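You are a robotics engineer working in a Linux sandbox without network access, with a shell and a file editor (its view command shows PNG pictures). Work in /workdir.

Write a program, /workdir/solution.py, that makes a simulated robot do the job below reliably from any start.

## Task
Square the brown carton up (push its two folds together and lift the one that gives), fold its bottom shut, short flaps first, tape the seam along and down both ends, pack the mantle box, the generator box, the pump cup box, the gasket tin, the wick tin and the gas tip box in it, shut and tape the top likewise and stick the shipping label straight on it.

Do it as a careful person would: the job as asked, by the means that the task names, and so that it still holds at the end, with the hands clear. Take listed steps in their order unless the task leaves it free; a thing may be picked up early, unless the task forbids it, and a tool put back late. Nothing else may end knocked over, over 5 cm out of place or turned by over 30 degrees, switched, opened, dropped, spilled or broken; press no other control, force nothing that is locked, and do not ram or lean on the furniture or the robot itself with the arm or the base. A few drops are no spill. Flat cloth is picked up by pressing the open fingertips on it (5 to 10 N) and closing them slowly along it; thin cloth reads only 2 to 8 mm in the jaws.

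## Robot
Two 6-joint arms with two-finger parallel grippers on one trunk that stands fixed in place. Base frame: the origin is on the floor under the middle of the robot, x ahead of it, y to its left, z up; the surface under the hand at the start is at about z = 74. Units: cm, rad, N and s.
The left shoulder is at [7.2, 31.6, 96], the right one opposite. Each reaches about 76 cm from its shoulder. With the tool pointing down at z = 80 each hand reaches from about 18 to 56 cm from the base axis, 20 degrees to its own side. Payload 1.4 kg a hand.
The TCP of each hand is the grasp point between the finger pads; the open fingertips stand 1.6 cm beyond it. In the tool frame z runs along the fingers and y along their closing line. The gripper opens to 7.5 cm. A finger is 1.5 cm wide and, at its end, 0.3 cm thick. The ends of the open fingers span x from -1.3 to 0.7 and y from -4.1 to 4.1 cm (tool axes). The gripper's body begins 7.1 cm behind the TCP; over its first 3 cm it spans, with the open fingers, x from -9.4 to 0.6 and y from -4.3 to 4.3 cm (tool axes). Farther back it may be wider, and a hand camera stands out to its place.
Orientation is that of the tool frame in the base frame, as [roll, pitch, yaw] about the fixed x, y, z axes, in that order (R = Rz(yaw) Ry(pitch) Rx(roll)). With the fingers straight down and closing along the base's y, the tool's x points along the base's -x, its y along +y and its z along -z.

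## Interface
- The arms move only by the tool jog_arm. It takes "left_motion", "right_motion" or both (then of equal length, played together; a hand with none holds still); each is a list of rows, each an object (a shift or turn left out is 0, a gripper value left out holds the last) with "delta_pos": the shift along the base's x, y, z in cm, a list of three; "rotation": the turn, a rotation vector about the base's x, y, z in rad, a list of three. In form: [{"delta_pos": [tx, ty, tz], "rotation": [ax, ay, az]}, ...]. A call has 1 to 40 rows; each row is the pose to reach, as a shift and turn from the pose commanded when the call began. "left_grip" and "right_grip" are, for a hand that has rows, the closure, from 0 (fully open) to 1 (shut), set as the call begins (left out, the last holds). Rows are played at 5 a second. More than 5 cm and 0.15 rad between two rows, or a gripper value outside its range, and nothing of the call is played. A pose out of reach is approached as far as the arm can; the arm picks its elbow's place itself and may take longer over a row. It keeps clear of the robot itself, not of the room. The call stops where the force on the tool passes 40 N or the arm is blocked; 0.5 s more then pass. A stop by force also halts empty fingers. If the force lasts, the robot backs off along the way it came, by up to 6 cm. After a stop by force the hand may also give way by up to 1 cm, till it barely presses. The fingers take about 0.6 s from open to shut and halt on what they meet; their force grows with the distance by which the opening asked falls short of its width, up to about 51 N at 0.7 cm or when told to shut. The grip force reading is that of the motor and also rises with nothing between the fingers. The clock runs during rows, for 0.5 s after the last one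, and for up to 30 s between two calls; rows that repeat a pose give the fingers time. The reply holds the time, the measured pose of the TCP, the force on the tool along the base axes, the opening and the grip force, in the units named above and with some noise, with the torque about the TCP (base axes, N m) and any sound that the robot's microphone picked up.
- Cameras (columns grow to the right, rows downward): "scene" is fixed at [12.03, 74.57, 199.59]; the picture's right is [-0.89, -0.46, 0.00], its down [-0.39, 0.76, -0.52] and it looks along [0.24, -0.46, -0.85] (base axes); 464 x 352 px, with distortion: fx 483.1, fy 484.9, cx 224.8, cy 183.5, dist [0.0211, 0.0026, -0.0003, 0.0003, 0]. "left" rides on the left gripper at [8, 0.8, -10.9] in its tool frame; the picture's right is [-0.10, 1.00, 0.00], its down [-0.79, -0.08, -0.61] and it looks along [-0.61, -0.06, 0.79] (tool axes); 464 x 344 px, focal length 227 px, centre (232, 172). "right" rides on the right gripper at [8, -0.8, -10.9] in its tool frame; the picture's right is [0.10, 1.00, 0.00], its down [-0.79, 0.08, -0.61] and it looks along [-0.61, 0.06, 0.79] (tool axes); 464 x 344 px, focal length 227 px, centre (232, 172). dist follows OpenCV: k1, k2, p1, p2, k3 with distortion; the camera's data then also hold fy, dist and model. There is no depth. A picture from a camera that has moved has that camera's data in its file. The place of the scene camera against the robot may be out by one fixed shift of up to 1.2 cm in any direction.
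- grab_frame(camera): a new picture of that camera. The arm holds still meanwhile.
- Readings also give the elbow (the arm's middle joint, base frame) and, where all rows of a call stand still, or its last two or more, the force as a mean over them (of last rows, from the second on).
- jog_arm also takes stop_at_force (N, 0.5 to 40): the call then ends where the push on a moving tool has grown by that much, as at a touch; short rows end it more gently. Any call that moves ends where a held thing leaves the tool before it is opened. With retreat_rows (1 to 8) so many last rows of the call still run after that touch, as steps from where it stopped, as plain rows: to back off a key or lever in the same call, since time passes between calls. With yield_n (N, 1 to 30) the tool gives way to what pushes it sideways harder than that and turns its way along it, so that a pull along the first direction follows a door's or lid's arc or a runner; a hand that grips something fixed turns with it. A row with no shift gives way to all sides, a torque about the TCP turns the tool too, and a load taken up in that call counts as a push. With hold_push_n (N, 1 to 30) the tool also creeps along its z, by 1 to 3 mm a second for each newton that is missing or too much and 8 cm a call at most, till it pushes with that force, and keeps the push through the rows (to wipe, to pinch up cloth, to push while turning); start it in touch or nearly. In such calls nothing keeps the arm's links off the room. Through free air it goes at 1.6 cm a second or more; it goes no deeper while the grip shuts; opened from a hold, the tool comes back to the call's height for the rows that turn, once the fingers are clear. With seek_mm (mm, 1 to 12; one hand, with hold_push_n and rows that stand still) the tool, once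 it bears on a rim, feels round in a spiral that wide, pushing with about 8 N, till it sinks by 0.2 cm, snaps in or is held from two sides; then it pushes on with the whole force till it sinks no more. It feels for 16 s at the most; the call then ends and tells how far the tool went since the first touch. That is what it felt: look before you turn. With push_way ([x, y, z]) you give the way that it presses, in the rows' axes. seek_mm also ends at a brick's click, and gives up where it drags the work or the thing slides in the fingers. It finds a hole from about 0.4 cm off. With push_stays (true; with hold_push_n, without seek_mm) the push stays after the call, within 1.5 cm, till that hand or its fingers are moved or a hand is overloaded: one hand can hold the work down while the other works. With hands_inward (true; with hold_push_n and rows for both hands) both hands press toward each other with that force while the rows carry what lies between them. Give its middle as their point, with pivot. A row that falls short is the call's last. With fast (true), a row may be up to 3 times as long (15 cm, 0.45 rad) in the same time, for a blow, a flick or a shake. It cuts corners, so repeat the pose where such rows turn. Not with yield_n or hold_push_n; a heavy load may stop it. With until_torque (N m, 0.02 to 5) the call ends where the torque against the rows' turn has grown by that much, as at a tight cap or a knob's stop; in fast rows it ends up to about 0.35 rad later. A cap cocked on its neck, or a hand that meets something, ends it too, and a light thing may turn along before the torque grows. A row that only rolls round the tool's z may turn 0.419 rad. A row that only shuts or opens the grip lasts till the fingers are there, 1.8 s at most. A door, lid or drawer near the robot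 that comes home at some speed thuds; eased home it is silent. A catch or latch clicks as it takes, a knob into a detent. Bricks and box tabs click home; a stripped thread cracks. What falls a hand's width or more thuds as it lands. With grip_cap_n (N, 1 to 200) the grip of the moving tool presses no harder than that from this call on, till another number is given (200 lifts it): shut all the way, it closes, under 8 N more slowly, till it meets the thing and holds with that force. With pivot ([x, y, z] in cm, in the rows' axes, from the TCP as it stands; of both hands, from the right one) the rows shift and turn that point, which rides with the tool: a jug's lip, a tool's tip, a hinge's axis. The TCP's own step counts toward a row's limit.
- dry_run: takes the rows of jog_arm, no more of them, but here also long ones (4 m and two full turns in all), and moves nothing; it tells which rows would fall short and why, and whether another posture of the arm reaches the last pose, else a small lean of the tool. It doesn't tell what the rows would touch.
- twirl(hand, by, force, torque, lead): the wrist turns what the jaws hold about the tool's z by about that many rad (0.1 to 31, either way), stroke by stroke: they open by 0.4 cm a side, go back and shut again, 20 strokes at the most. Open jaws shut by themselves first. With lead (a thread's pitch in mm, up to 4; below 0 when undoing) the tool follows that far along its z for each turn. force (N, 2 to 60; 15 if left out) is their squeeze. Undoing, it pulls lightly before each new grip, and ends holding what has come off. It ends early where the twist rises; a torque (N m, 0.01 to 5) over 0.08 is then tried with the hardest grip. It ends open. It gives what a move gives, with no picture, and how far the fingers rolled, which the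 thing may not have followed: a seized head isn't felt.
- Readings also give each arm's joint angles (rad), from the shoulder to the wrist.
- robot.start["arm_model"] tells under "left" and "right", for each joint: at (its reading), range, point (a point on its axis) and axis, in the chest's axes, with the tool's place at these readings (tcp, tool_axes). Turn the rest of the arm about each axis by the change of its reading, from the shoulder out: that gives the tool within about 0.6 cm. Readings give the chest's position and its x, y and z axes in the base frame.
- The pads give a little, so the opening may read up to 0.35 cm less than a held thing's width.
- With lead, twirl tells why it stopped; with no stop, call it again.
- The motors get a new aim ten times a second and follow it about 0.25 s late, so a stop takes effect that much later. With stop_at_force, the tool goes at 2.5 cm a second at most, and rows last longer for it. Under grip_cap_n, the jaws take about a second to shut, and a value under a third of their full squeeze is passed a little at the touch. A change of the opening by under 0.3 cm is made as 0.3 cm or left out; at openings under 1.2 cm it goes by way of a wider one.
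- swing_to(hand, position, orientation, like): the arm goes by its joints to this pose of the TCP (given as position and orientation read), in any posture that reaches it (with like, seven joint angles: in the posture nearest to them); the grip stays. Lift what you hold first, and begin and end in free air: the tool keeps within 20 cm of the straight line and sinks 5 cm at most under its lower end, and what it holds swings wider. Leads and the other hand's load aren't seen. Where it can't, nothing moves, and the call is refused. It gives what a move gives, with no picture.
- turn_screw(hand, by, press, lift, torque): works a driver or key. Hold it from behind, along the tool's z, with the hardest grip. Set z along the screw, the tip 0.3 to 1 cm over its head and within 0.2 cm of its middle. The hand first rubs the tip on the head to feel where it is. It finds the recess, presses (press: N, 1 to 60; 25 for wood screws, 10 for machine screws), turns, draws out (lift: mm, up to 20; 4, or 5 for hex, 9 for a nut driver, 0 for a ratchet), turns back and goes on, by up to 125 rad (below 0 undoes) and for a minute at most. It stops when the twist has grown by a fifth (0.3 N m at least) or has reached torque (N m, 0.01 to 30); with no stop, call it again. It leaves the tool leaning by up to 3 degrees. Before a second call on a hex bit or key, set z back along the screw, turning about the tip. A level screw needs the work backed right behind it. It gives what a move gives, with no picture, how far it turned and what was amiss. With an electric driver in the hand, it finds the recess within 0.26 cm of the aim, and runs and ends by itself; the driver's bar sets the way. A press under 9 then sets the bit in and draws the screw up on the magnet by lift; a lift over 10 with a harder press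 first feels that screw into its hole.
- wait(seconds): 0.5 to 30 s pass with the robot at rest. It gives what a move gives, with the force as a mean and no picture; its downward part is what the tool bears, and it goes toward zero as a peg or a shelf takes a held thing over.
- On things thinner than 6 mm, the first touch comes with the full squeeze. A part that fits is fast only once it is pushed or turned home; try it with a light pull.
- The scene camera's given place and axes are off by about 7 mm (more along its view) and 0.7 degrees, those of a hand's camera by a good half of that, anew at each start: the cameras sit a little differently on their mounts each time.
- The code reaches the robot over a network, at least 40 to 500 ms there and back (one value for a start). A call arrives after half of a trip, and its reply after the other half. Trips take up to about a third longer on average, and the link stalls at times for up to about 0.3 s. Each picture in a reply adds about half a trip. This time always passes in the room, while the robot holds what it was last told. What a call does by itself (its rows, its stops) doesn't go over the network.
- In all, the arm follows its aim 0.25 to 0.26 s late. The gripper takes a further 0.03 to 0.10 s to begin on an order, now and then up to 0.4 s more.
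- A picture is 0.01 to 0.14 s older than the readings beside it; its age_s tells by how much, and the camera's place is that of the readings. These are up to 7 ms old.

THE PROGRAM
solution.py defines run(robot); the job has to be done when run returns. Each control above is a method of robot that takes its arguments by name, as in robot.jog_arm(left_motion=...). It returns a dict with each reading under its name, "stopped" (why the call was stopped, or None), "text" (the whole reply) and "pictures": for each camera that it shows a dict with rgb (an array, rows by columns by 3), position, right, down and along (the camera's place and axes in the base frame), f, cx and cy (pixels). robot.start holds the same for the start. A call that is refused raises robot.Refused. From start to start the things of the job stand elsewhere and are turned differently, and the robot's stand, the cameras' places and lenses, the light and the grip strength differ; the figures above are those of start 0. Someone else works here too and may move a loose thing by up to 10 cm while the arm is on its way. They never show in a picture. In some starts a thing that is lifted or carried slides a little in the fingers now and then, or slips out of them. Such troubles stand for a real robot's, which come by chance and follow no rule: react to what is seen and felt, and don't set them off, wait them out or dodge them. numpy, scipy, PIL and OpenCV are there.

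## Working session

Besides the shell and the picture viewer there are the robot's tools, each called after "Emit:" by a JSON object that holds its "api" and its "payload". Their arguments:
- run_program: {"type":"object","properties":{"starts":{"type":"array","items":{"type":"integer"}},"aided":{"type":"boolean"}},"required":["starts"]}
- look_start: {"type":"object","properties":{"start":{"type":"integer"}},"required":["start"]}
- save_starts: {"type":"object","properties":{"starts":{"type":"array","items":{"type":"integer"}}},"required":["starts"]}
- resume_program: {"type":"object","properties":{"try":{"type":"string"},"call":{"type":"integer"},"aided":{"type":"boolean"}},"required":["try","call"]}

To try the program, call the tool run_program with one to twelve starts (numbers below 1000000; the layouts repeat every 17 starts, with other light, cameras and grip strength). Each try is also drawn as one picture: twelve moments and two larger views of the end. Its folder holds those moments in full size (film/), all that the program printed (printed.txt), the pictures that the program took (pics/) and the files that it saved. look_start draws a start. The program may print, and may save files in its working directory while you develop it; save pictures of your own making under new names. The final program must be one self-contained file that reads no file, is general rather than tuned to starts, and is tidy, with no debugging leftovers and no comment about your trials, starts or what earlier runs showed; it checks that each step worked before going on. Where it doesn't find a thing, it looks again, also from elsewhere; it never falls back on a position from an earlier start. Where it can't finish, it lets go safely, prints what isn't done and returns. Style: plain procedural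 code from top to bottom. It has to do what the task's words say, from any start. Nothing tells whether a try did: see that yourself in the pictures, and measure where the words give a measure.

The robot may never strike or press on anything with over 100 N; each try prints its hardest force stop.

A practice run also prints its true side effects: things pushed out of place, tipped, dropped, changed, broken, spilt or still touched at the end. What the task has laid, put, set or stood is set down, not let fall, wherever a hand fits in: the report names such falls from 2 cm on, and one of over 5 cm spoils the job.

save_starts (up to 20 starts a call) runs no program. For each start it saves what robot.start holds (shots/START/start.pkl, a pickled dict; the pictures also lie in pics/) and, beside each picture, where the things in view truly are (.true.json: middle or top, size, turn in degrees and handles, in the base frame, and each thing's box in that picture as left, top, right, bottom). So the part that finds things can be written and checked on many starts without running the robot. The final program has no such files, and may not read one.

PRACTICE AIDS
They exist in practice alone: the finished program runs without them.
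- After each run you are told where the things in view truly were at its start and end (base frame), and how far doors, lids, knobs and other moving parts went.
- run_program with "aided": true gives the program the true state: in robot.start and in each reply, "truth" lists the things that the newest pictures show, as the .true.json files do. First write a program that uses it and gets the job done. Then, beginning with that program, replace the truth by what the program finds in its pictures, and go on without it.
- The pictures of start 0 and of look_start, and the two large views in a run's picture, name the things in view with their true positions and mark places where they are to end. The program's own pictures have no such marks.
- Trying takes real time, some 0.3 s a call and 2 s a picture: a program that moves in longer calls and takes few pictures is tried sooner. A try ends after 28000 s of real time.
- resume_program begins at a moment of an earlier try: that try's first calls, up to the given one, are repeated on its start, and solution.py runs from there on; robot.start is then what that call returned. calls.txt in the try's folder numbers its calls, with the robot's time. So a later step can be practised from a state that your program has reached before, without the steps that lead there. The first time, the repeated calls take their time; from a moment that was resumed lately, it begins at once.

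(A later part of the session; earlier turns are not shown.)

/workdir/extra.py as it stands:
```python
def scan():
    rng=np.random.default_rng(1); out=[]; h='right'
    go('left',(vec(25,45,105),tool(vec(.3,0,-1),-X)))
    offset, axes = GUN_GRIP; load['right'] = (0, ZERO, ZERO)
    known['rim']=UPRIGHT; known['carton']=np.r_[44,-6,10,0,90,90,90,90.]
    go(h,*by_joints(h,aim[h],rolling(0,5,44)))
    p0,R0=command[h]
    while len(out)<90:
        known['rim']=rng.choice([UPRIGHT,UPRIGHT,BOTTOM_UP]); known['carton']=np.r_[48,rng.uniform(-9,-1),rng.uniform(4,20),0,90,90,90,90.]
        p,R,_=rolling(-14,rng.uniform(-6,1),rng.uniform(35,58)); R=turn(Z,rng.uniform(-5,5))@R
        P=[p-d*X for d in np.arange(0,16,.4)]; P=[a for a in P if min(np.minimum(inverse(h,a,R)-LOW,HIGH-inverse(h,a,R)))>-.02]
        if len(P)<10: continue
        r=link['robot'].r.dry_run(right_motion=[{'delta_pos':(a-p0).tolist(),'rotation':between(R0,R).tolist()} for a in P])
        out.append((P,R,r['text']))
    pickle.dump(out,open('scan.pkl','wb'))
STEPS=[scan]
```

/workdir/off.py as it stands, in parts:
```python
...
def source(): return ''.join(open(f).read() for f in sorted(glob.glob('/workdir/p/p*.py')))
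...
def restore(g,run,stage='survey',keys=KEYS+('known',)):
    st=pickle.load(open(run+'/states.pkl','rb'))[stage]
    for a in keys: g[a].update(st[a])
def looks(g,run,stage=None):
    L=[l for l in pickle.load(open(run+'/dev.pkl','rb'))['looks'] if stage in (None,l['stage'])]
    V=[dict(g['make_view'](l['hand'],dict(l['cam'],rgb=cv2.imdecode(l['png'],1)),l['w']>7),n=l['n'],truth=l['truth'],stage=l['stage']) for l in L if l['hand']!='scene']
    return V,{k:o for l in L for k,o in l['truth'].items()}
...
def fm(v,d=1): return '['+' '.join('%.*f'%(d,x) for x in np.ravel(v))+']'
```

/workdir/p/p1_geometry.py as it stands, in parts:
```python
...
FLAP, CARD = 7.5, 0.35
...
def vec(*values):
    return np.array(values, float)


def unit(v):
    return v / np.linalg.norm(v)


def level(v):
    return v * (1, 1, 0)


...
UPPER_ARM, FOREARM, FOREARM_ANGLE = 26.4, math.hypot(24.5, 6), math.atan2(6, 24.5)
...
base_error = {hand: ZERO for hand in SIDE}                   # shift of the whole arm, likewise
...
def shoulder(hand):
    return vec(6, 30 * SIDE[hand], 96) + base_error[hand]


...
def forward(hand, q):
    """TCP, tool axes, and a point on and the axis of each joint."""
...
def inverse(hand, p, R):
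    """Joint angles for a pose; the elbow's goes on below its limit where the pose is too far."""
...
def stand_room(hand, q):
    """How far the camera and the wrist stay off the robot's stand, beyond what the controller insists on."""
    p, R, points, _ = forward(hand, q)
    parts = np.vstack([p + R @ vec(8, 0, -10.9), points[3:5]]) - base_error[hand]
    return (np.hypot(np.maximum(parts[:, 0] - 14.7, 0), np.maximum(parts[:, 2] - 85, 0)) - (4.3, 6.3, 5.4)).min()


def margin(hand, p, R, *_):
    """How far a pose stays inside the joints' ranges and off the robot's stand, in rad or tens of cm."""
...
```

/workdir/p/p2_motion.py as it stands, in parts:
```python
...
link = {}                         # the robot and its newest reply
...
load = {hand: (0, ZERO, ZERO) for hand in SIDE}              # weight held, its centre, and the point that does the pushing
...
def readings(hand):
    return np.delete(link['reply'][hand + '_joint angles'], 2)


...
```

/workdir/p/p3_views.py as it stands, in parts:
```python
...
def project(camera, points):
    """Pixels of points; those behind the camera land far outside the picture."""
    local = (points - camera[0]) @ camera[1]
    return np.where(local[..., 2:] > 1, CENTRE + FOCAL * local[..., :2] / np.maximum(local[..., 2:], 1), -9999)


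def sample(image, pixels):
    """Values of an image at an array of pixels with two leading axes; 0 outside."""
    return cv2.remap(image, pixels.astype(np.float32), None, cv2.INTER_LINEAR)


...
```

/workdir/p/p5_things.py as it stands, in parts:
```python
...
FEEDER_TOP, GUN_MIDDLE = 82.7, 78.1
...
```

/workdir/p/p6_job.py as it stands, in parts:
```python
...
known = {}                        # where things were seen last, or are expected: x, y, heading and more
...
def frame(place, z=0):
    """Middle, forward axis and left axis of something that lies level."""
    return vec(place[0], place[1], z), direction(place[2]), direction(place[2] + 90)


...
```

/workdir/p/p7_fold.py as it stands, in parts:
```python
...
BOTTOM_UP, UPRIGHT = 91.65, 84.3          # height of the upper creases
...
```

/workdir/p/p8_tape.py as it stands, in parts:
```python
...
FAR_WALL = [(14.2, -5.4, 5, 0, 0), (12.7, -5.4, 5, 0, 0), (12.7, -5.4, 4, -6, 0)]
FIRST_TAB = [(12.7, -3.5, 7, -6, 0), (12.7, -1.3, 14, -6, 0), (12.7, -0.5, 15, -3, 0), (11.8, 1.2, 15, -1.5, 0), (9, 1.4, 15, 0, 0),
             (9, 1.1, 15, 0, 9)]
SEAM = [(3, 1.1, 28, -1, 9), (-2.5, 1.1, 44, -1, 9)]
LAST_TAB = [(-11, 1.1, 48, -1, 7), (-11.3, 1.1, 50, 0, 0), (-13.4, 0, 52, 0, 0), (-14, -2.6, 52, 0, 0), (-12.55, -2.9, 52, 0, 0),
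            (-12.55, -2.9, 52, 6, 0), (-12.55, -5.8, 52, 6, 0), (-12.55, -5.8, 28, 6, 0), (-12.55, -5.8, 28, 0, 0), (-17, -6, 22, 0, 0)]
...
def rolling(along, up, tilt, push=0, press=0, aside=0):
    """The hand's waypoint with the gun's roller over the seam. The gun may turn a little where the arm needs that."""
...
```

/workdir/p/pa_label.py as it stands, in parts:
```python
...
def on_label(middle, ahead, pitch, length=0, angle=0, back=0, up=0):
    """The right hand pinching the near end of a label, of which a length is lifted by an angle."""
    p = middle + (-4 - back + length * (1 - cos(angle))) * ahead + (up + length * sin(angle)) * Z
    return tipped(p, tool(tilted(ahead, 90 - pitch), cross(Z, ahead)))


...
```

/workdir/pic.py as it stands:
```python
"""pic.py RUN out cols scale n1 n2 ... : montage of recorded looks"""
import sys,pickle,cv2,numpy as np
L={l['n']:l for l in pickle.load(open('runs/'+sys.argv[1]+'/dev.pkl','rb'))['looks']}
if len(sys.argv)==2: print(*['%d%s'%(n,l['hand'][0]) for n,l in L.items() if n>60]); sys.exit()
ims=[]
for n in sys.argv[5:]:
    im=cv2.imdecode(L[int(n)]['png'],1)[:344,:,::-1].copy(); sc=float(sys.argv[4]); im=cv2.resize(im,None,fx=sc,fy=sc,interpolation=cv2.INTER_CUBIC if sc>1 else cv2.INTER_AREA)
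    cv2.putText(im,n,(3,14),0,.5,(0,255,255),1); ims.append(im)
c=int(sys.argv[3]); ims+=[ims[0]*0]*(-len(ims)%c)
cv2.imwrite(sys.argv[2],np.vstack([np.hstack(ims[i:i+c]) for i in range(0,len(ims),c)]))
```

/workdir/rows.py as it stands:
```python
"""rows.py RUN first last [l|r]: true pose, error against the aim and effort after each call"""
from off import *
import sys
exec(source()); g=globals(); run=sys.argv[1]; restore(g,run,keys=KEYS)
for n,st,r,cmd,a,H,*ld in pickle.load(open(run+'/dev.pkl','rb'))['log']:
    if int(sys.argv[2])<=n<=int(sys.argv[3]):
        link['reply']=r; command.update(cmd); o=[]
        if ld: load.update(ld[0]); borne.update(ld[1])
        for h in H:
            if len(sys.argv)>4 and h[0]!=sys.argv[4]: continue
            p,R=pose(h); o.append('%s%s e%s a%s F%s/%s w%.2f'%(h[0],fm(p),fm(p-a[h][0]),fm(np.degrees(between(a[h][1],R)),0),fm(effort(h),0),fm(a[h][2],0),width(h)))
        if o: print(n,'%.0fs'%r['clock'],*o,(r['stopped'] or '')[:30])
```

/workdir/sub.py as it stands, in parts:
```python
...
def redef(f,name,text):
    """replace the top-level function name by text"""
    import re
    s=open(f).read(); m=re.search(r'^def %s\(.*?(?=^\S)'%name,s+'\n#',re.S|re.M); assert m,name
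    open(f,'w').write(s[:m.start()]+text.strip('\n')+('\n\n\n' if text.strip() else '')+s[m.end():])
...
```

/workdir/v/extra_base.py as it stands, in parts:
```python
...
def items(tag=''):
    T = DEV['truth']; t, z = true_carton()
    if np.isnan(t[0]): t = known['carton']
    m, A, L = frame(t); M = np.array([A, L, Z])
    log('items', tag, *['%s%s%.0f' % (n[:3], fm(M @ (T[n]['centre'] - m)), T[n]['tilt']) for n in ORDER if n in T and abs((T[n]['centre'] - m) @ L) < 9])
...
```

Emit:
{"api": "run_program", "payload": {"starts": [8], "aided": true}}

```text
start 8: the program ran to its end; ended at 33 s after 92 calls; force stops 0; side effects: none; picture: runs/130_start8/film.png
truly, at the start (base frame, cm): brown carton middle [37.0, 4.8, 74.2], turned -90.0 degrees; mantle box middle [28.3, 40.1, 76.7], turned 70.0 degrees; brown carton inside top [32.5, 4.8, 81.8], turned -90.0 degrees; generator box middle [48.8, 33.7, 76.4], turned 70.0 degrees; pump cup box middle [31.6, 50.0, 76.6], turned 74.0 degrees; gasket tin middle [38.1, 36.3, 76.4], turned 69.0 degrees; wick tin middle [41.6, 46.7, 76.8], turned 74.0 degrees; gas tip box middle [52.3, 44.2, 76.5], turned 74.0 degrees; shipping label middle [41.0, -46.5, 82.7], turned -90.0 degrees; brown carton front bottom flap middle [28.1, 4.8, 74.2], turned to 0.0 degrees (shut 90.0, open 0.0); brown carton left bottom flap middle [28.5, 8.3, 74.8], turned to 0.0 degrees (shut 90.0, open 0.0); brown carton back bottom flap middle [28.1, -10.2, 75.1], turned to 0.0 degrees (shut 90.0, open 0.0); brown carton left wall middle [37.0, 8.3, 74.8], turned to 2.0 degrees (shut 90.0, open 0.0); brown carton back wall middle [37.0, -10.2, 75.1], turned to 178.0 degrees (shut 90.0, open 0.0); brown carton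 front top flap middle [45.9, 4.8, 74.2], turned to 0.0 degrees (shut 90.0, open 0.0); brown carton left top flap middle [45.5, 8.3, 74.8], turned to 0.0 degrees (shut 90.0, open 0.0)
truly, at the end (base frame, cm): brown carton middle [37.0, 4.8, 74.2], turned -90.0 degrees; mantle box middle [28.3, 40.1, 76.7], turned 70.0 degrees; brown carton inside top [32.5, 4.8, 81.8], turned -90.0 degrees; generator box middle [48.8, 33.7, 76.4], turned 70.0 degrees; pump cup box middle [31.6, 50.0, 76.6], turned 74.0 degrees; gasket tin middle [38.1, 36.3, 76.4], turned 69.0 degrees; wick tin middle [41.6, 46.7, 76.8], turned 74.0 degrees; gas tip box middle [52.3, 44.2, 76.5], turned 74.0 degrees; shipping label middle [41.0, -46.5, 82.7], turned -90.0 degrees; brown carton back wall middle [37.0, -10.2, 75.1], turned to 178.0 degrees (shut 90.0, open 0.0); brown carton back bottom flap middle [28.1, -10.2, 75.1], turned to 0.0 degrees (shut 90.0, open 0.0); brown carton back top flap middle [45.9, -10.2, 75.1], turned to 0.0 degrees (shut 90.0, open 0.0); brown carton front bottom flap middle [28.1, 4.8, 74.2], turned to 0.0 degrees (shut 90.0, open 0.0); order board middle [40.3, 41.3, 74.6], turned 72.0 degrees; brown carton left wall middle [37.0, 8.3, 74.8], turned to 2.0 degrees (shut 90.0, open 0.0); brown carton left bottom flap middle [28.5, 8.3, 74.8], turned to 0.0 degrees (shut 90.0, open 0.0)
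truly, parts that move: brown carton front bottom flap turns from 90 (shut) to 0 (open) degrees: 0 at the start, 0 to 0 on the way, 0 at the end; brown carton left bottom flap turns from 90 (shut) to 0 (open) degrees: 0 at the start, 0 to 0 on the way, 0 at the end; brown carton back bottom flap turns from 90 (shut) to 0 (open) degrees: 0 at the start, 0 to 0 on the way, 0 at the end; brown carton left wall turns from 90 (shut) to 0 (open) degrees: 2 at the start, 2 to 2 on the way, 2 at the end; brown carton back wall turns from 90 (shut) to 0 (open) degrees: 178 at the start, 178 to 178 on the way, 178 at the end; brown carton front top flap turns from 90 (shut) to 0 (open) degrees: 0 at the start, 0 to 0 on the way, 0 at the end; brown carton left top flap turns from 90 (shut) to 0 (open) degrees: 0 at the start, 0 to 0 on the way, 0 at the end; brown carton back top flap turns from 90 (shut) to 0 (open) degrees: 0 at the start, 0 to 0 on the way, 0 at the end
DONE 2 7.5
```

```bash
cd /workdir; cp v/extra_base.py extra.py; cat > t.py <<'E'
from off import *
import re
exec(source())
S=pickle.load(open('runs/130_start8/scan.pkl','rb'))
print(S[0][2][:600]); D=[]
for P,R,t in S:
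    bad={int(k):w for k,w in re.findall(r'row (\d+): ([^;]*);',t)}
    b=[k for k,w in bad.items() if 'body' in w]
    if b and min(b)>1:
        k=min(b)-1; p=(P[k]+P[k-1])/2; q=inverse('right',p,R); _,_,pts,ax=forward('right',q); cam=p+R@vec(8,0,-10.9)
        u=unit(pts[2]-pts[1]); v=cam-pts[1]
        D.append((p,R)); print(fm(p,0),fm(cam-shoulder('right')),'axis %.1f'%np.linalg.norm(level(cam-shoulder('right'))),'sh %.1f'%np.linalg.norm(v),'arm %.1f at %.1f'%(np.linalg.norm(v-u*(v@u)),v@u),'S%.1f'%stand_room('right',q),fm(q,2)) if len(D)<30 else 0
pickle.dump(D,open('v/self.pkl','wb')); print(len(D))
E
python3 t.py
```

```text
every row is in reach
[17 -15 99] [8.2 4.7 11.8] axis 9.5 sh 14.2 arm 6.7 at 12.5 S11.4 [-0.07 0.14 2.47 1.44 0.34 -0.04]
[14 -12 94] [3.1 7.5 5.5] axis 8.1 sh 9.2 arm 7.5 at 5.2 S4.9 [0.12 -0.13 2.88 0.41 0.18 0.71]
[9 -11 101] [-3.1 8.7 11.6] axis 9.3 sh 15.0 arm 14.3 at 4.6 S10.9 [0.30 -1.37 3.03 0.43 0.32 1.69]
[20 -15 97] [6.9 4.5 7.6] axis 8.2 sh 10.3 arm 6.3 at 8.1 S9.7 [-0.13 0.13 2.53 1.18 0.20 -0.11]
[19 -15 100] [6.5 4.5 10.5] axis 7.9 sh 12.4 arm 6.3 at 10.6 S11.9 [-0.11 0.04 2.49 1.35 0.21 -0.14]
[13 -13 96] [0.8 7.7 7.5] axis 7.8 sh 10.8 arm 8.5 at 6.6 S5.6 [0.04 -0.60 3.03 0.44 0.19 1.06]
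[11 -12 100] [-2.0 7.9 9.8] axis 8.2 sh 13.1 arm 11.3 at 6.8 S9.9 [0.10 -1.17 3.02 0.47 0.20 1.38]
[15 -12 95] [3.8 7.1 5.3] axis 8.0 sh 8.9 arm 7.3 at 5.0 S6.0 [0.08 -0.11 2.83 0.45 0.16 0.60]
[20 -16 98] [10.5 3.9 9.8] axis 11.2 sh 13.6 arm 6.7 at 11.8 S12.0 [-0.07 0.31 2.36 1.45 0.35 -0.18]
[19 -15 98] [8.1 4.7 8.2] axis 9.4 sh 11.3 arm 6.4 at 9.3 S10.7 [-0.04 0.22 2.45 1.30 0.24 -0.18]
[11 -12 97] [-0.0 8.1 9.0] axis 8.1 sh 12.1 arm 9.9 at 6.9 S7.0 [0.15 -0.79 3.03 0.48 0.21 1.22]
[19 -14 95] [7.5 5.5 5.4] axis 9.3 sh 9.5 arm 6.8 at 6.6 S8.4 [-0.01 0.25 2.53 1.03 0.20 -0.04]
[18 -15 95] [9.2 4.7 7.0] axis 10.3 sh 11.1 arm 6.5 at 9.0 S9.2 [-0.03 0.35 2.44 1.26 0.32 -0.13]
[7 -13 103] [-4.9 6.7 13.1] axis 8.3 sh 16.2 arm 10.4 at 12.4 S12.4 [0.05 -1.03 2.82 1.25 0.16 0.73]
[18 -14 99] [7.5 4.9 9.6] axis 9.0 sh 12.1 arm 6.4 at 10.3 S12.0 [-0.01 0.15 2.44 1.37 0.23 -0.21]
[12 -12 100] [-0.9 8.7 10.1] axis 8.8 sh 13.4 arm 12.3 at 5.4 S9.3 [0.14 -1.17 3.07 0.33 0.26 1.57]
[10 -13 102] [-3.5 7.7 12.0] axis 8.5 sh 15.2 arm 12.9 at 8.1 S11.6 [0.08 -1.28 2.93 0.77 0.20 1.32]
[12 -14 96] [1.5 6.8 8.8] axis 6.9 sh 11.2 arm 7.0 at 8.8 S6.0 [-0.08 -0.27 2.90 0.95 0.23 0.47]
[20 -15 97] [8.0 4.3 7.0] axis 9.1 sh 10.2 arm 6.3 at 8.1 S10.6 [-0.09 0.23 2.45 1.27 0.20 -0.27]
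[13 -11 94] [1.5 8.0 3.6] axis 8.1 sh 8.4 arm 7.7 at 3.2 S4.4 [0.23 -0.22 3.05 -0.21 0.16 1.09]
[18 -13 93] [5.8 6.7 2.6] axis 8.8 sh 8.1 arm 7.5 at 3.0 S5.9 [0.03 0.09 2.77 0.32 0.14 0.51]
[18 -15 98] [7.0 5.0 9.2] axis 8.6 sh 11.6 arm 6.5 at 9.7 S9.5 [-0.07 0.13 2.55 1.24 0.26 -0.01]
[10 -11 97] [0.7 8.8 9.6] axis 8.8 sh 12.8 arm 11.1 at 6.4 S6.9 [0.24 -0.77 3.03 0.42 0.23 1.37]
[16 -14 97] [6.0 5.5 8.7] axis 8.1 sh 11.1 arm 6.5 at 8.9 S8.4 [-0.05 0.08 2.62 1.14 0.25 0.09]
[18 -14 95] [7.2 5.4 6.4] axis 9.0 sh 9.9 arm 6.4 at 7.5 S8.3 [0.00 0.25 2.54 1.11 0.24 -0.05]
25
```

```bash
cd /workdir; cat sub.py; python3 - <<'E'
from sub import *
redef('p/p1_geometry.py','stand_room','''def stand_room(hand, q):
    """How far the camera and the wrist stay off the robot's stand and the upper arm, beyond what the controller insists on."""
    p, R, points, _ = forward(hand, q)
    camera, upper_arm = p + R @ vec(8, 0, -10.9), unit(points[2] - points[1])
    along = np.clip((camera - points[1]) @ upper_arm, 0, UPPER_ARM)
    parts = np.vstack([camera, points[3:5]]) - base_error[hand]
    return min(np.linalg.norm(camera - points[1] - along * upper_arm) - np.interp(along, (5, 8), (7.6, 6.7)),
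               *(np.hypot(np.maximum(parts[:, 0] - 14.7, 0), np.maximum(parts[:, 2] - 85, 0)) - (4.3, 6.3, 5.4)))
''')
E
cat > t.py <<'E'
from off import *
import sys
exec(source()); g=globals()
for k,v in pickle.load(open('v/cal_8.pkl','rb')).items(): g[k].update(v)
def room(x,y,a):
    known['carton']=np.r_[x,y,a,0,90,90,90,90.]
    P=FAR_WALL[:2]+FIRST_TAB[:4]+SEAM+LAST_TAB[:5]+LAST_TAB[6:]
    m=[margin('right',*rolling(*p)) for p in P]; i=np.argmin(m); return m[i],i
for rim in (BOTTOM_UP,UPRIGHT):
  known['rim']=rim
  for y in (-8,-6,-3):
    print('rim',rim,'y',y)
    for x in range(38,47,2):
        print(x,*['%2d:%4.0f%s'%(a,100*r[0],'abcdefghijklmnopq'[r[1]]) for a in range(3,22,3) for r in [room(x,y,a)]])
E
python3 t.py
```

```text
def sub(f,*pairs):
    s=open(f).read()
    for a,b in zip(pairs[::2],pairs[1::2]):
        assert s.count(a)==1,(f,a,s.count(a)); s=s.replace(a,b)
    open(f,'w').write(s)
def redef(f,name,text):
    """replace the top-level function name by text"""
    import re
    s=open(f).read(); m=re.search(r'^def %s\(.*?(?=^\S)'%name,s+'\n#',re.S|re.M); assert m,name
    open(f,'w').write(s[:m.start()]+text.strip('\n')+('\n\n\n' if text.strip() else '')+s[m.end():])
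J='p/p6_job.py'
rim 91.65 y -8
38  3:   2n  6:   6n  9:   6n 12:   6n 15: -30k 18: -40k 21: -49l
40  3:   3n  6:   6k  9:   6m 12:   6b 15: -22k 18: -35k 21: -66a
42  3:   5n  6:   6l  9:   6m 12:   6a 15: -33a 18: -75a 21:-118a
44  3:   6k  6:   6m  9:   4a 12: -39a 15: -82a 18:-126a 21:-170a
46  3:   2a  6:  -5a  9: -45a 12: -88a 15:-133a 18:-179a 21:-225a
rim 91.65 y -6
38  3:  -4n  6:   2n  9:   6m 12:   6n 15:   7n 18: -20k 21: -35k
40  3:   0n  6:   3n  9:   6m 12:   6m 15:   6c 18: -15k 21: -53a
42  3:   2n  6:   5n  9:   6m 12:   6m 15: -19a 18: -61a 21:-104a
44  3:   3n  6:   6a  9:   5a 12: -26a 15: -68a 18:-112a 21:-157a
46  3:  -4a  6:  -4a  9: -33a 12: -74a 15:-118a 18:-165a 21:-212a
rim 91.65 y -3
38  3: -19q  6:  -3n  9:   1n 12:   5n 15:   6k 18:   6l 21:   7c
40  3: -12q  6:   0n  9:   3n 12:   6m 15:   6c 18:   5a 21: -37a
42  3:  -5q  6:   2n  9:   5n 12:   5a 15:  -4a 18: -45a 21: -88a
44  3:  -0a  6:  -1a  9:  -4a 12: -13a 15: -53a 18: -95a 21:-141a
46  3: -11a  6: -12a  9: -23a 12: -61a 15:-103a 18:-148a 21:-195a
rim 84.3 y -8
38  3: -20n  6:  -5n  9:  -5n 12:  -7n 15: -18n 18: -32n 21: -47n
40  3: -10n  6:  -4n  9:  -5n 12: -11n 15: -23n 18: -36n 21: -48l
42  3:  -0n  6:   0n  9:  -1n 12:  -9n 15: -23l 18: -36l 21: -73a
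44  3:   2n  6:   4n  9:   3n 12:  -5l 15: -38a 18: -82a 21:-126a
46  3:   4l  6:   6b  9:   1a 12: -44a 15: -89a 18:-135a 21:-180a
rim 84.3 y -6
38  3: -70n  6: -17n  9:  -5n 12:  -4n 15:  -8n 18: -20n 21: -33n
40  3: -19n  6:  -6n  9:  -1n 12:  -3n 15:  -8n 18: -22l 21: -35l
42  3: -11l  6:   1n  9:   2n 12:   2n 15:  -6l 18: -21l 21: -60a
44  3:  -3l  6:   4l  9:   6i 12:   5n 15: -24a 18: -67a 21:-113a
46  3:   1l  6:   5a  9:   5a 12: -31a 15: -74a 18:-120a 21:-167a
rim 84.3 y -3
38  3: -85n  6: -36n  9: -16n 12:   0n 15:  -0n 18:  -2n 21: -11n
40  3: -36n  6: -15l  9:  -6l 12:   3n 15:   2n 18:   2n 21: -11l
42  3: -13l  6:  -8l  9:   1l 12:   6i 15:   6n 18:   2a 21: -44a
44  3:  -5l  6:   0l  9:   3l 12:   5a 15: -10a 18: -52a 21: -96a
46  3:   1l  6:  -1a  9:  -4a 12: -20a 15: -60a 18:-104a 21:-151a
```

```bash
cd /workdir; grep -A12 "take_label" runs/127_start3/log.txt | cut -c1-250; python3 rows.py runs/127_start3 411 420 r; python3 pic.py 127_start3 t0.png 3 1 413 420 421
```

```text
411 -- take_label
413 label at [39.1 -52.7 0.4 0.2] 0.84 [39.0, -53.0, 82.7]
414 ! stopped in row 7 (right hand): the arm was blocked; the commanded pose is now the measured one the right forearm leant on something, up to 10 N
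415 !  the right forearm leant on something, up to 9 N
420 label up ([39.0, -53.0, 82.7], -90.0, 0, [82.6, 82.8]) [-12.9 -45.8 -10.0]
420 -- stick_label
438 carton [43.9 -5.5] [11 1 90 91 89 89] 0.35 true [43.9 -5.7] [11 0 90 90 90 90] z79.2
440 label end ([39.0, -53.0, 82.7], -90.0, 0, [82.6, 82.8]) [-13.8 -45.5 -11.0]
440 DONE
412 1113s r[35.8 -54.6 96.3] e[-0.1 -0.0 0.1] a[0 -1 -0] F[-0 -0 -0]/[0 0 0] w7.48 
414 1116s r[32.7 -54.7 96.1] e[3.4 -2.2 12.0] a[-28 30 39] F[56 -21 -5]/[0 0 0] w3.40 stopped in row 7 (right hand):
415 1121s r[33.8 -52.7 85.3] e[0.1 -0.3 1.9] a[-0 -4 1] F[3 0 -5]/[0 0 0] w3.37 
416 1123s r[33.7 -52.6 83.7] e[-0.1 -0.1 0.3] a[1 -1 -0] F[-0 0 -1]/[0 0 0] w0.00 
417 1130s r[38.3 -52.4 92.4] e[0.0 0.1 -0.1] a[-0 0 0] F[-0 0 0]/[0 0 0] w0.00 
418 1132s r[33.9 -52.6 98.7] e[0.0 -0.1 0.1] a[-0 0 -0] F[-1 -0 1]/[0 0 0] w0.00 Traceback (most recent call last):
  File "/workdir/pic.py", line 7, in <module>
    im=cv2.imdecode(L[int(n)]['png'],1)[:344,:,::-1].copy(); sc=float(sys.argv[4]); im=cv2.resize(im,None,fx=sc,fy=sc,interpolation=cv2.INTER_CUBIC if sc>1 else cv2.INTER_AREA)
                    ~^^^^^^^^
KeyError: 421
```

View /workdir/t0.png

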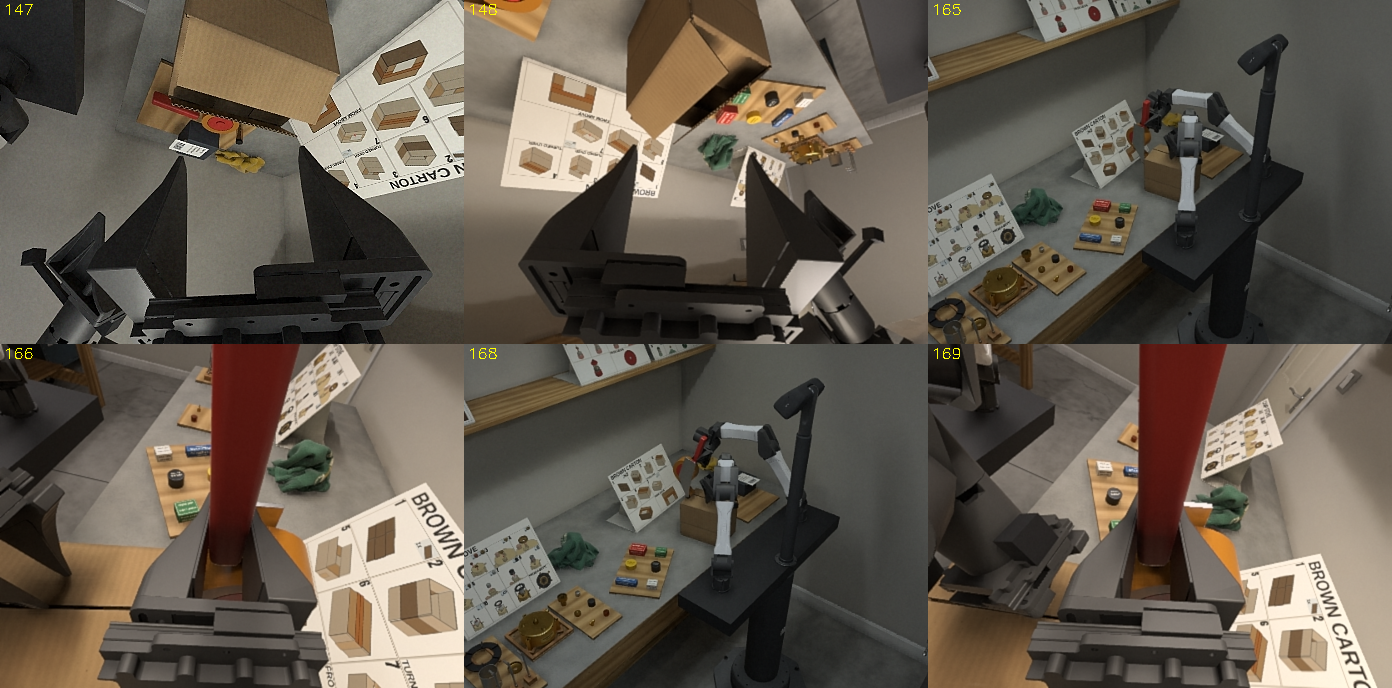

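```bash
cd /workdir; cat > t.py <<'E'
from off import *
exec(source()); g=globals(); run='runs/127_start3'; restore(g,run,'put_gun2')
for n,st,r,cmd,a,H,*ld in pickle.load(open(run+'/dev.pkl','rb'))['log']:
    if 412<=n<=416:
        link['reply']=r; q=readings('right'); p,R,pts,_=forward('right',q); print(n,fm(q,2),'tcp',fm(p),'elbow',fm(pts[2]),'j4',fm(pts[3]),'wr',fm(pts[4]),'cam',fm(p+R@vec(8,0,-10.9)))
m,A,_=frame(vec(39.1,-52.7,.4),FEEDER_TOP)
for w in [on_label(m,A,45,back=6,up=10),on_label(m,A,30,back=4.5,up=.6),on_label(m,A,26)]:
    q=inverse('right',*w[:2]); p,R,pts,_=forward('right',q); print('plan',fm(q,2),'tcp',fm(p),'elbow',fm(pts[2]),'j4',fm(pts[3]),'wr',fm(pts[4]),'%.2f'%margin('right',*w))
for s in range(17):
    k=pickle.load(open('v/known_%d.pkl'%s,'rb')); m,A,_=frame(k['label'],FEEDER_TOP); o=[]
    for w in [on_label(m,A,45,back=6,up=10),on_label(m,A,30,back=4.5,up=.6),on_label(m,A,26),on_label(m,A,58,11,50),on_label(m,A,35,up=15)]:
        q=inverse('right',*w[:2]); o.append('%.2f/%.0f'%(margin('right',*w),forward('right',q)[2][2][1]))
    print(s,fm(k['label'][:3]),*o)
E
python3 t.py; python3 pic.py 127_start3 t0.png 2 1.3 413 419
```

```text
412 [-0.80 0.46 1.32 1.24 1.28 -0.49] tcp [35.9 -56.0 96.5] elbow [16.9 -40.7 120.0] j4 [34.6 -58.7 120.7] wr [35.2 -59.3 113.3] cam [25.4 -54.9 104.9]
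414 [-0.95 0.29 1.66 0.98 1.13 -0.15] tcp [32.7 -55.6 94.9] elbow [12.8 -38.6 121.7] j4 [27.2 -59.0 118.1] wr [28.1 -60.2 110.9] cam [22.5 -51.0 102.5]
415 [-1.17 0.46 2.50 -0.61 0.59 0.76] tcp [34.0 -54.0 84.8] elbow [12.7 -43.4 120.1] j4 [16.7 -52.9 97.1] wr [18.8 -57.7 91.8] cam [24.0 -45.6 88.2]
416 [-1.16 0.48 2.50 -0.59 0.63 0.76] tcp [33.9 -53.8 83.4] elbow [13.0 -43.9 119.8] j4 [16.9 -52.8 96.5] wr [18.9 -57.4 91.0] cam [24.2 -45.3 87.5]
plan [-1.24 0.01 2.21 0.61 0.84 0.44] tcp [28.0 -52.5 93.8] elbow [8.0 -33.0 122.8] j4 [15.5 -54.8 112.6] wr [16.3 -57.0 105.6] 0.21
plan [-1.29 0.37 2.49 -0.16 0.59 0.52] tcp [29.3 -52.5 84.1] elbow [10.5 -41.9 121.0] j4 [14.0 -53.9 99.1] wr [14.9 -57.0 92.4] 0.05
plan [-1.16 0.48 2.51 -0.53 0.60 0.78] tcp [33.7 -52.4 83.4] elbow [13.0 -43.9 119.7] j4 [16.9 -52.7 96.4] wr [18.8 -56.9 90.7] 0.08
0 [48.3 -40.1 -0.0] 0.14/-28 0.05/-37 0.08/-39 0.26/-34 0.16/-29
1 [54.2 -39.9 1.0] 0.18/-31 0.10/-37 0.13/-38 0.33/-35 0.21/-32
2 [51.2 -51.2 -0.0] 0.23/-35 0.16/-42 0.18/-43 0.33/-39 0.26/-35
3 [39.2 -52.6 1.1] 0.21/-33 0.06/-42 0.09/-44 0.28/-37 0.22/-32
4 [43.2 -41.2 0.8] 0.12/-25 0.03/-37 0.05/-40 0.22/-32 0.14/-26
5 [39.9 -57.8 -0.1] 0.26/-38 0.13/-45 0.12/-46 0.33/-40 0.27/-37
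6 [44.5 -46.3 2.7] 0.17/-30 0.09/-40 0.11/-42 0.27/-35 0.19/-30
7 [48.2 -50.2 2.0] 0.22/-34 0.14/-42 0.16/-43 0.33/-38 0.24/-34
8 [40.8 -46.2 0.3] 0.15/-27 0.07/-38 0.08/-42 0.24/-34 0.17/-28
9 [47.5 -49.6 0.4] 0.20/-33 0.13/-41 0.14/-43 0.32/-37 0.22/-33
10 [52.5 -55.9 0.5] 0.29/-39 0.22/-44 0.24/-45 0.26/-42 0.31/-39
11 [47.4 -41.3 1.7] 0.14/-28 0.06/-38 0.08/-40 0.26/-34 0.17/-29
12 [51.0 -36.5 4.6] 0.15/-29 0.06/-36 0.10/-37 0.28/-33 0.18/-30
13 [50.7 -49.7 3.8] 0.24/-35 0.16/-42 0.18/-43 0.34/-39 0.26/-35
14 [49.0 -42.7 -0.8] 0.15/-29 0.07/-38 0.10/-40 0.28/-35 0.18/-30
15 [51.1 -41.1 0.6] 0.16/-30 0.08/-38 0.11/-39 0.30/-35 0.19/-31
16 [41.4 -51.3 -0.8] 0.19/-32 0.12/-41 0.12/-43 0.28/-36 0.21/-31
```

View /workdir/t0.png

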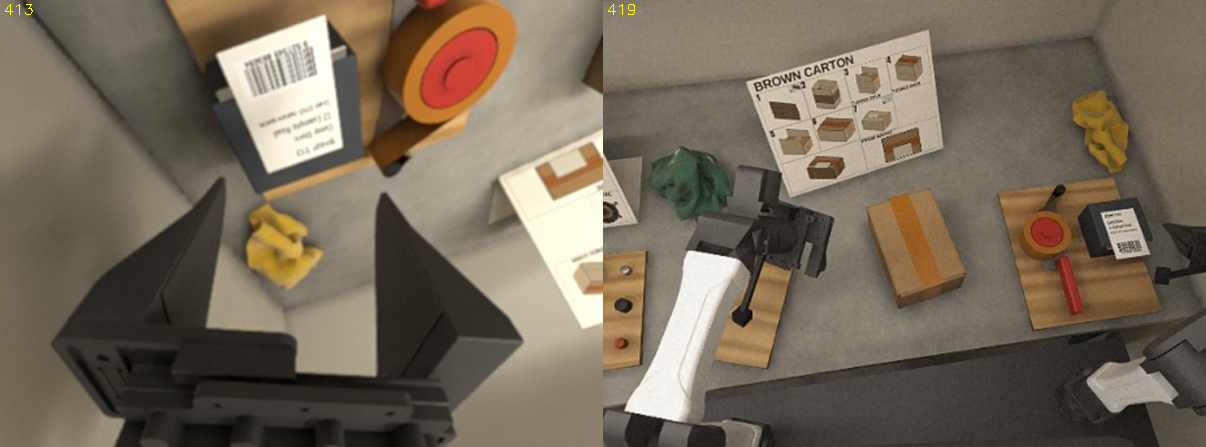

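```bash
cd /workdir; grep -h "label" runs/127_start{0,2,5}/log.txt | cut -c1-150; python3 pic.py 127_start0 | tail -c 100;  python3 pic.py 127_start2 | tail -c 100; python3 pic.py 127_start5 | tail -c 100
```

```text
457 -- take_label
459 label at [48.2 -40.2 -0.2 0.2] 0.85 [48.1, -40.1, 82.7]
468 label up ([46.4, -40.2, 94.4], -91.0, 46, [90.5, 98.3]) [-5.8 -34.7 -14.0]
468 -- stick_label
488 label end ([43.4, -2.2, 84.5], -80.0, 0, [84.5, 84.5]) [-0.2 3.2 -3.0]
435 -- take_label
437 label at [51.1 -51.2 0.0 0.2] 0.85 [51.0, -51.5, 82.7]
446 label up ([49.7, -51.7, 94.7], -91.0, 46, [90.8, 98.5]) [-3.5 -46.9 -13.0]
446 -- stick_label
465 label end ([42.4, -1.8, 84.5], -79.0, 0, [84.5, 84.6]) [-0.1 3.5 -1.0]
426 -- take_label
428 label at [39.7 -57.8 -1.3 0.2] 0.86 [39.8, -58.0, 82.7]
436 label up ([38.4, -58.6, 94.4], -92.0, 46, [90.5, 98.3]) [-16.4 -50.7 -15.0]
436 -- stick_label
457 label end ([42.1, -3.1, 84.5], -82.0, 0, [84.4, 84.6]) [-0.3 2.6 -5.0]
413r 415r 417r 430s 431r 433s 434r 438s 439r 444s 445r 456l 457r 459r 467s 468r 485l 486r 487s 488r
391r 393r 395r 408s 409r 411s 412r 416s 417r 422s 423r 434l 435r 437r 445s 446r 462l 463r 464s 465r
383r 385r 387r 400s 401r 403s 404r 408s 409r 414s 415r 425l 426r 428r 435s 436r 454l 455r 456s 457r
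```

```bash
cd /workdir; python3 pic.py 127_start0 t1.png 4 .8 467 468 485 486; python3 pic.py 127_start5 t2.png 4 .8 435 436 454 455; python3 pic.py 127_start3 t0.png 4 .8 419 420 437 438;  python3 -c "
import cv2,numpy as np
cv2.imwrite('t0.png',np.vstack([cv2.imread(f) for f in ('t1.png','t2.png','t0.png')]))"
```

```text
(no output)
```

View /workdir/t0.png

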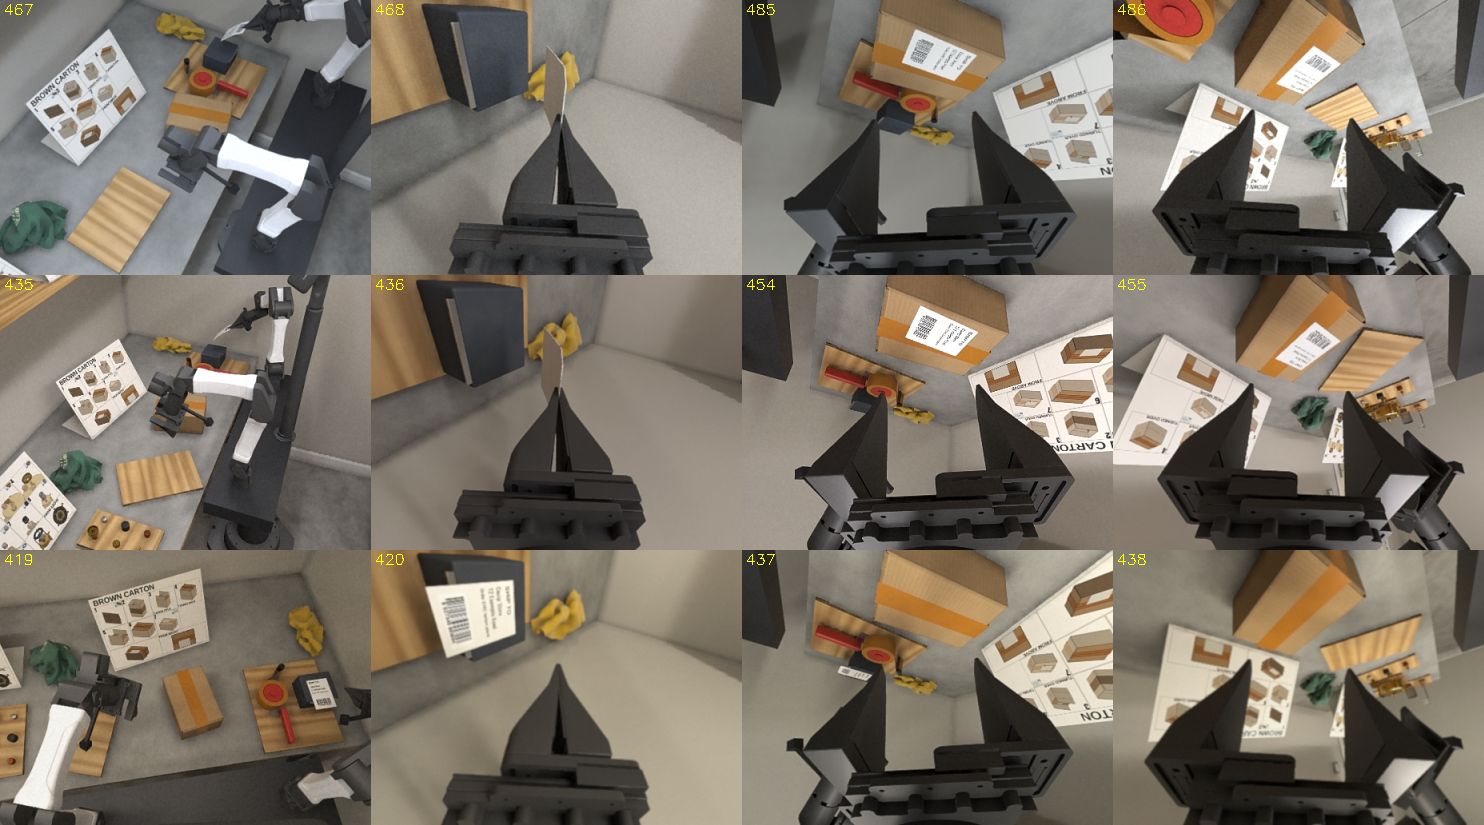

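```bash
cd /workdir; grep -h "items" runs/12[5-7]_start*/log.txt | cut -c1-250; grep -A22 -- "-- pack" runs/127_start0/log.txt | grep -v carton | cut -c1-120; python3 pic.py 127_start0 | cut -c150-420
```

```text
298 items  man[-3.9 4.4 76.2]0 gen[-2.8 -2.8 75.9]4 pum[3.1 5.5 76.1]7 gas[5.4 -3.3 75.9]0 wic[1.8 0.4 76.5]90 gas[0.1 -3.1 78.2]4
288 items  man[-2.0 2.2 76.1]4 gen[-2.8 -2.6 75.9]4 pum[4.4 3.8 76.1]0 gas[4.3 -1.9 76.0]3 wic[1.2 4.2 79.1]0 gas[-0.0 -3.0 78.3]0
287 items  man[-4.8 2.5 76.2]0 gen[-4.1 -2.4 76.0]5 pum[5.6 2.6 76.1]0 gas[0.6 2.2 77.0]57 wic[4.4 -2.2 76.3]0 gas[0.2 -2.4 78.1]5
297 items  man[-2.1 2.5 76.1]4 gen[-4.7 -2.2 75.9]0 pum[4.2 3.1 76.1]0 gas[-0.7 2.8 78.7]4 wic[3.0 -1.6 76.3]10 gas[-1.0 -2.1 78.7]7
289 items  man[-1.9 2.2 76.1]4 gen[-2.5 -2.7 75.8]4 pum[4.4 2.8 76.1]0 gas[-0.8 2.9 78.7]4 gas[-0.4 -2.6 78.2]4
289 items  man[-2.8 2.3 76.2]5 gen[-2.5 -2.6 75.9]4 pum[3.5 2.6 76.1]8 gas[-0.4 2.4 78.7]5 wic[4.2 -2.2 76.3]0 gas[-0.5 -2.4 78.2]4
289 items  man[-2.0 2.6 76.1]4 gen[-2.7 -2.4 75.9]4 pum[4.2 2.5 76.1]2 gas[0.7 3.1 78.7]1 wic[4.4 -2.1 76.3]0 gas[-0.5 -2.3 78.2]4
209 -- pack
211 item mant [56.3 28.5 -5.0 -0.3] 0.63 [56.5 28.7 76.7 175.0]
215 w4.90
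224 item gene [57.1 49.8 -4.9 -0.5] 0.60 [57.2 50.2 76.4 175.0]
228 w2.53
237 item pump [45.9 29.1 -0.6 -0.4] 0.61 [46.0 29.3 76.6 179.0]
241 w3.93
250 item gask [57.6 38.9 -2.0 -0.2] 0.41 [57.6 39.2 76.4 175.0]
254 w4.91
263 item wick [46.3 39.5 12.6 -0.3] 0.23 [46.6 39.8 76.8 179.0]
267 w4.12
276 item gas  [45.8 50.6 -0.2 -0.1] 0.53 [46.2 50.8 76.5 179.0]
280 w3.58
287 items  man[-4.8 2.5 76.2]0 gen[-4.1 -2.4 76.0]5 pum[5.6 2.6 76.1]0 gas[0.6 2.2 77.0]57 wic[4.4 -2.2 76.3]0 gas[0.2 -
287 -- fold_flaps2
287 > lead {'left': 2}
9r 208l 209r 211l 221l 222r 224l 234l 235r 237l 247l 248r 250l 260l 261r 263l 273l 274r 276l 286l 287r 295l 296r 302l 303r 309l 310r 325l 326r 341l 342r 357l 358r 373l 374r 382l 383r 398l 399r 405l 406r 412l 413r 415r 417r 430s 431r 433s 434r 438s 439r 444s 445r 456l 457
```

```bash
cd /workdir; cat > tabs.py <<'E'
"""tabs.py RUN...: rectified near wall and top from the last views of some stages (1 px = 1 mm)"""
from off import *
import sys
exec(source()); g=globals(); rows=[]
for run in sys.argv[1:]:
    run='runs/'+run; st=pickle.load(open(run+'/states.pkl','rb')); restore(g,run); V,_=looks(g,run); ims=[]
    for stage in ('put_gun','turn_up','put_gun2'):
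        if stage not in st: ims.append(np.zeros((110,320,3),np.uint8)); continue
        k=st[stage]['known']; m,A,L=frame(k['carton'],k['rim']+CARD if stage!='turn_up' else 84.4)
        u,v=np.meshgrid(np.arange(8,-8,-.1),np.arange(0,11,.1)); P=m-11.35*A+u[...,None]*L-v[...,None]*Z
        for view in [w for w in V if w['stage']==stage][-2:]:
            im=sample(view['rgb'],project(view['camera'],P)).copy(); im[50,::4]=255; ims.append(im)
    rows.append(np.hstack(ims))
cv2.imwrite('t0.png',cv2.resize(np.vstack(rows)[...,::-1],None,fx=1.4,fy=1.4))
E
python3 tabs.py 127_start{0,2,3,5}
```

```text
(no output)
```

View /workdir/t0.png

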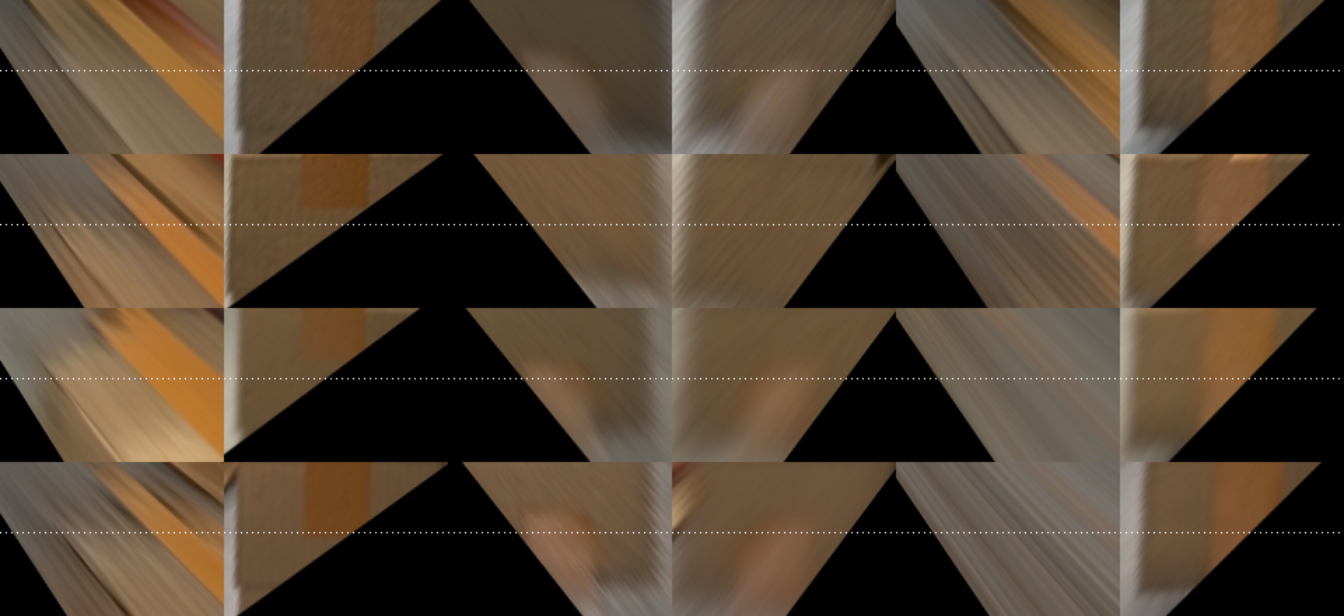

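```bash
cd /workdir; python3 - <<'E'
import pickle,numpy as np
np.set_printoptions(precision=1,suppress=True)
for s in range(17):
    k=pickle.load(open('v/known_%d.pkl'%s,'rb')); print(s,'flat',k['flat'],'order',k['order board'],'tool',k['tool board'],'sheet %.0f'%k['sheet'])
E
ls shots/7/pics; cp shots/7/pics/*scene.png t0.png
```

```text
0 flat [40.3  1.7  0.8] order [ 51.6  39.6 177.2] tool [ 48.6 -31.7   0. ] sheet 72
1 flat [51.1  2.3  2.2] order [55.3 39.8 68.6] tool [ 54.2 -31.4   1.1] sheet 80
2 flat [46.6 -7.5  0.6] order [ 53.4  34.9 170.1] tool [ 51.3 -42.6   0.5] sheet 74
3 flat [ 37.9  -3.4 -15.1] order [40.7 35.5 72.2] tool [ 39.6 -44.3   0.4] sheet 66
4 flat [ 39.6   3.2 -13.2] order [38.  46.5 19.5] tool [ 43.4 -32.7   0.9] sheet 66
5 flat [ 32.7  -9.2 -12.4] order [ 39.6  29.5 125.1] tool [ 40.3 -49.4  -1. ] sheet 66
6 flat [43.  -0.2 -2.3] order [45.3 36.4 82.5] tool [ 44.3 -37.8   2.6] sheet 67
7 flat [ 47.3  -8.6 103.8] order [45.8 35.3 36.7] tool [ 48.1 -41.8   2.1] sheet 70
8 flat [37.  -2.7  0.2] order [40.2 41.3 71.4] tool [ 41.3 -37.7  -0.1] sheet 65
9 flat [40.4 -7.6 -3.2] order [45.2 32.3 30.5] tool [ 47.9 -41.3   0.5] sheet 68
10 flat [ 45.4 -13.6   3.9] order [49.3 24.2 10. ] tool [ 52.8 -47.5   1.9] sheet 74
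11 flat [39.1  4.1 -0.1] order [46.2 42.9 21.6] tool [ 47.5 -32.9   1.8] sheet 70
12 flat [51.4  9.1 29.3] order [ 50.7  50.  149.2] tool [ 50.2 -27.9   4.6] sheet 74
13 flat [49.1 -4.9 -6.8] order [53.1 36.7 21.3] tool [ 50.4 -41.3   4.4] sheet 75
14 flat [44.4  2.8 -4.7] order [ 47.9  42.  159.3] tool [ 49.4 -34.4  -0.9] sheet 75
15 flat [46.8  2.3  0.7] order [46.2 44.1 -0.5] tool [ 51.4 -32.6   0.4] sheet 74
16 flat [39.8 -8.1 -0.8] order [45.3 26.  85.8] tool [ 41.8 -42.8  -1.5] sheet 65
000_left.json
000_left.png
000_left.true.json
000_right.json
000_right.png
000_right.true.json
000_scene.json
000_scene.png
000_scene.true.json
```

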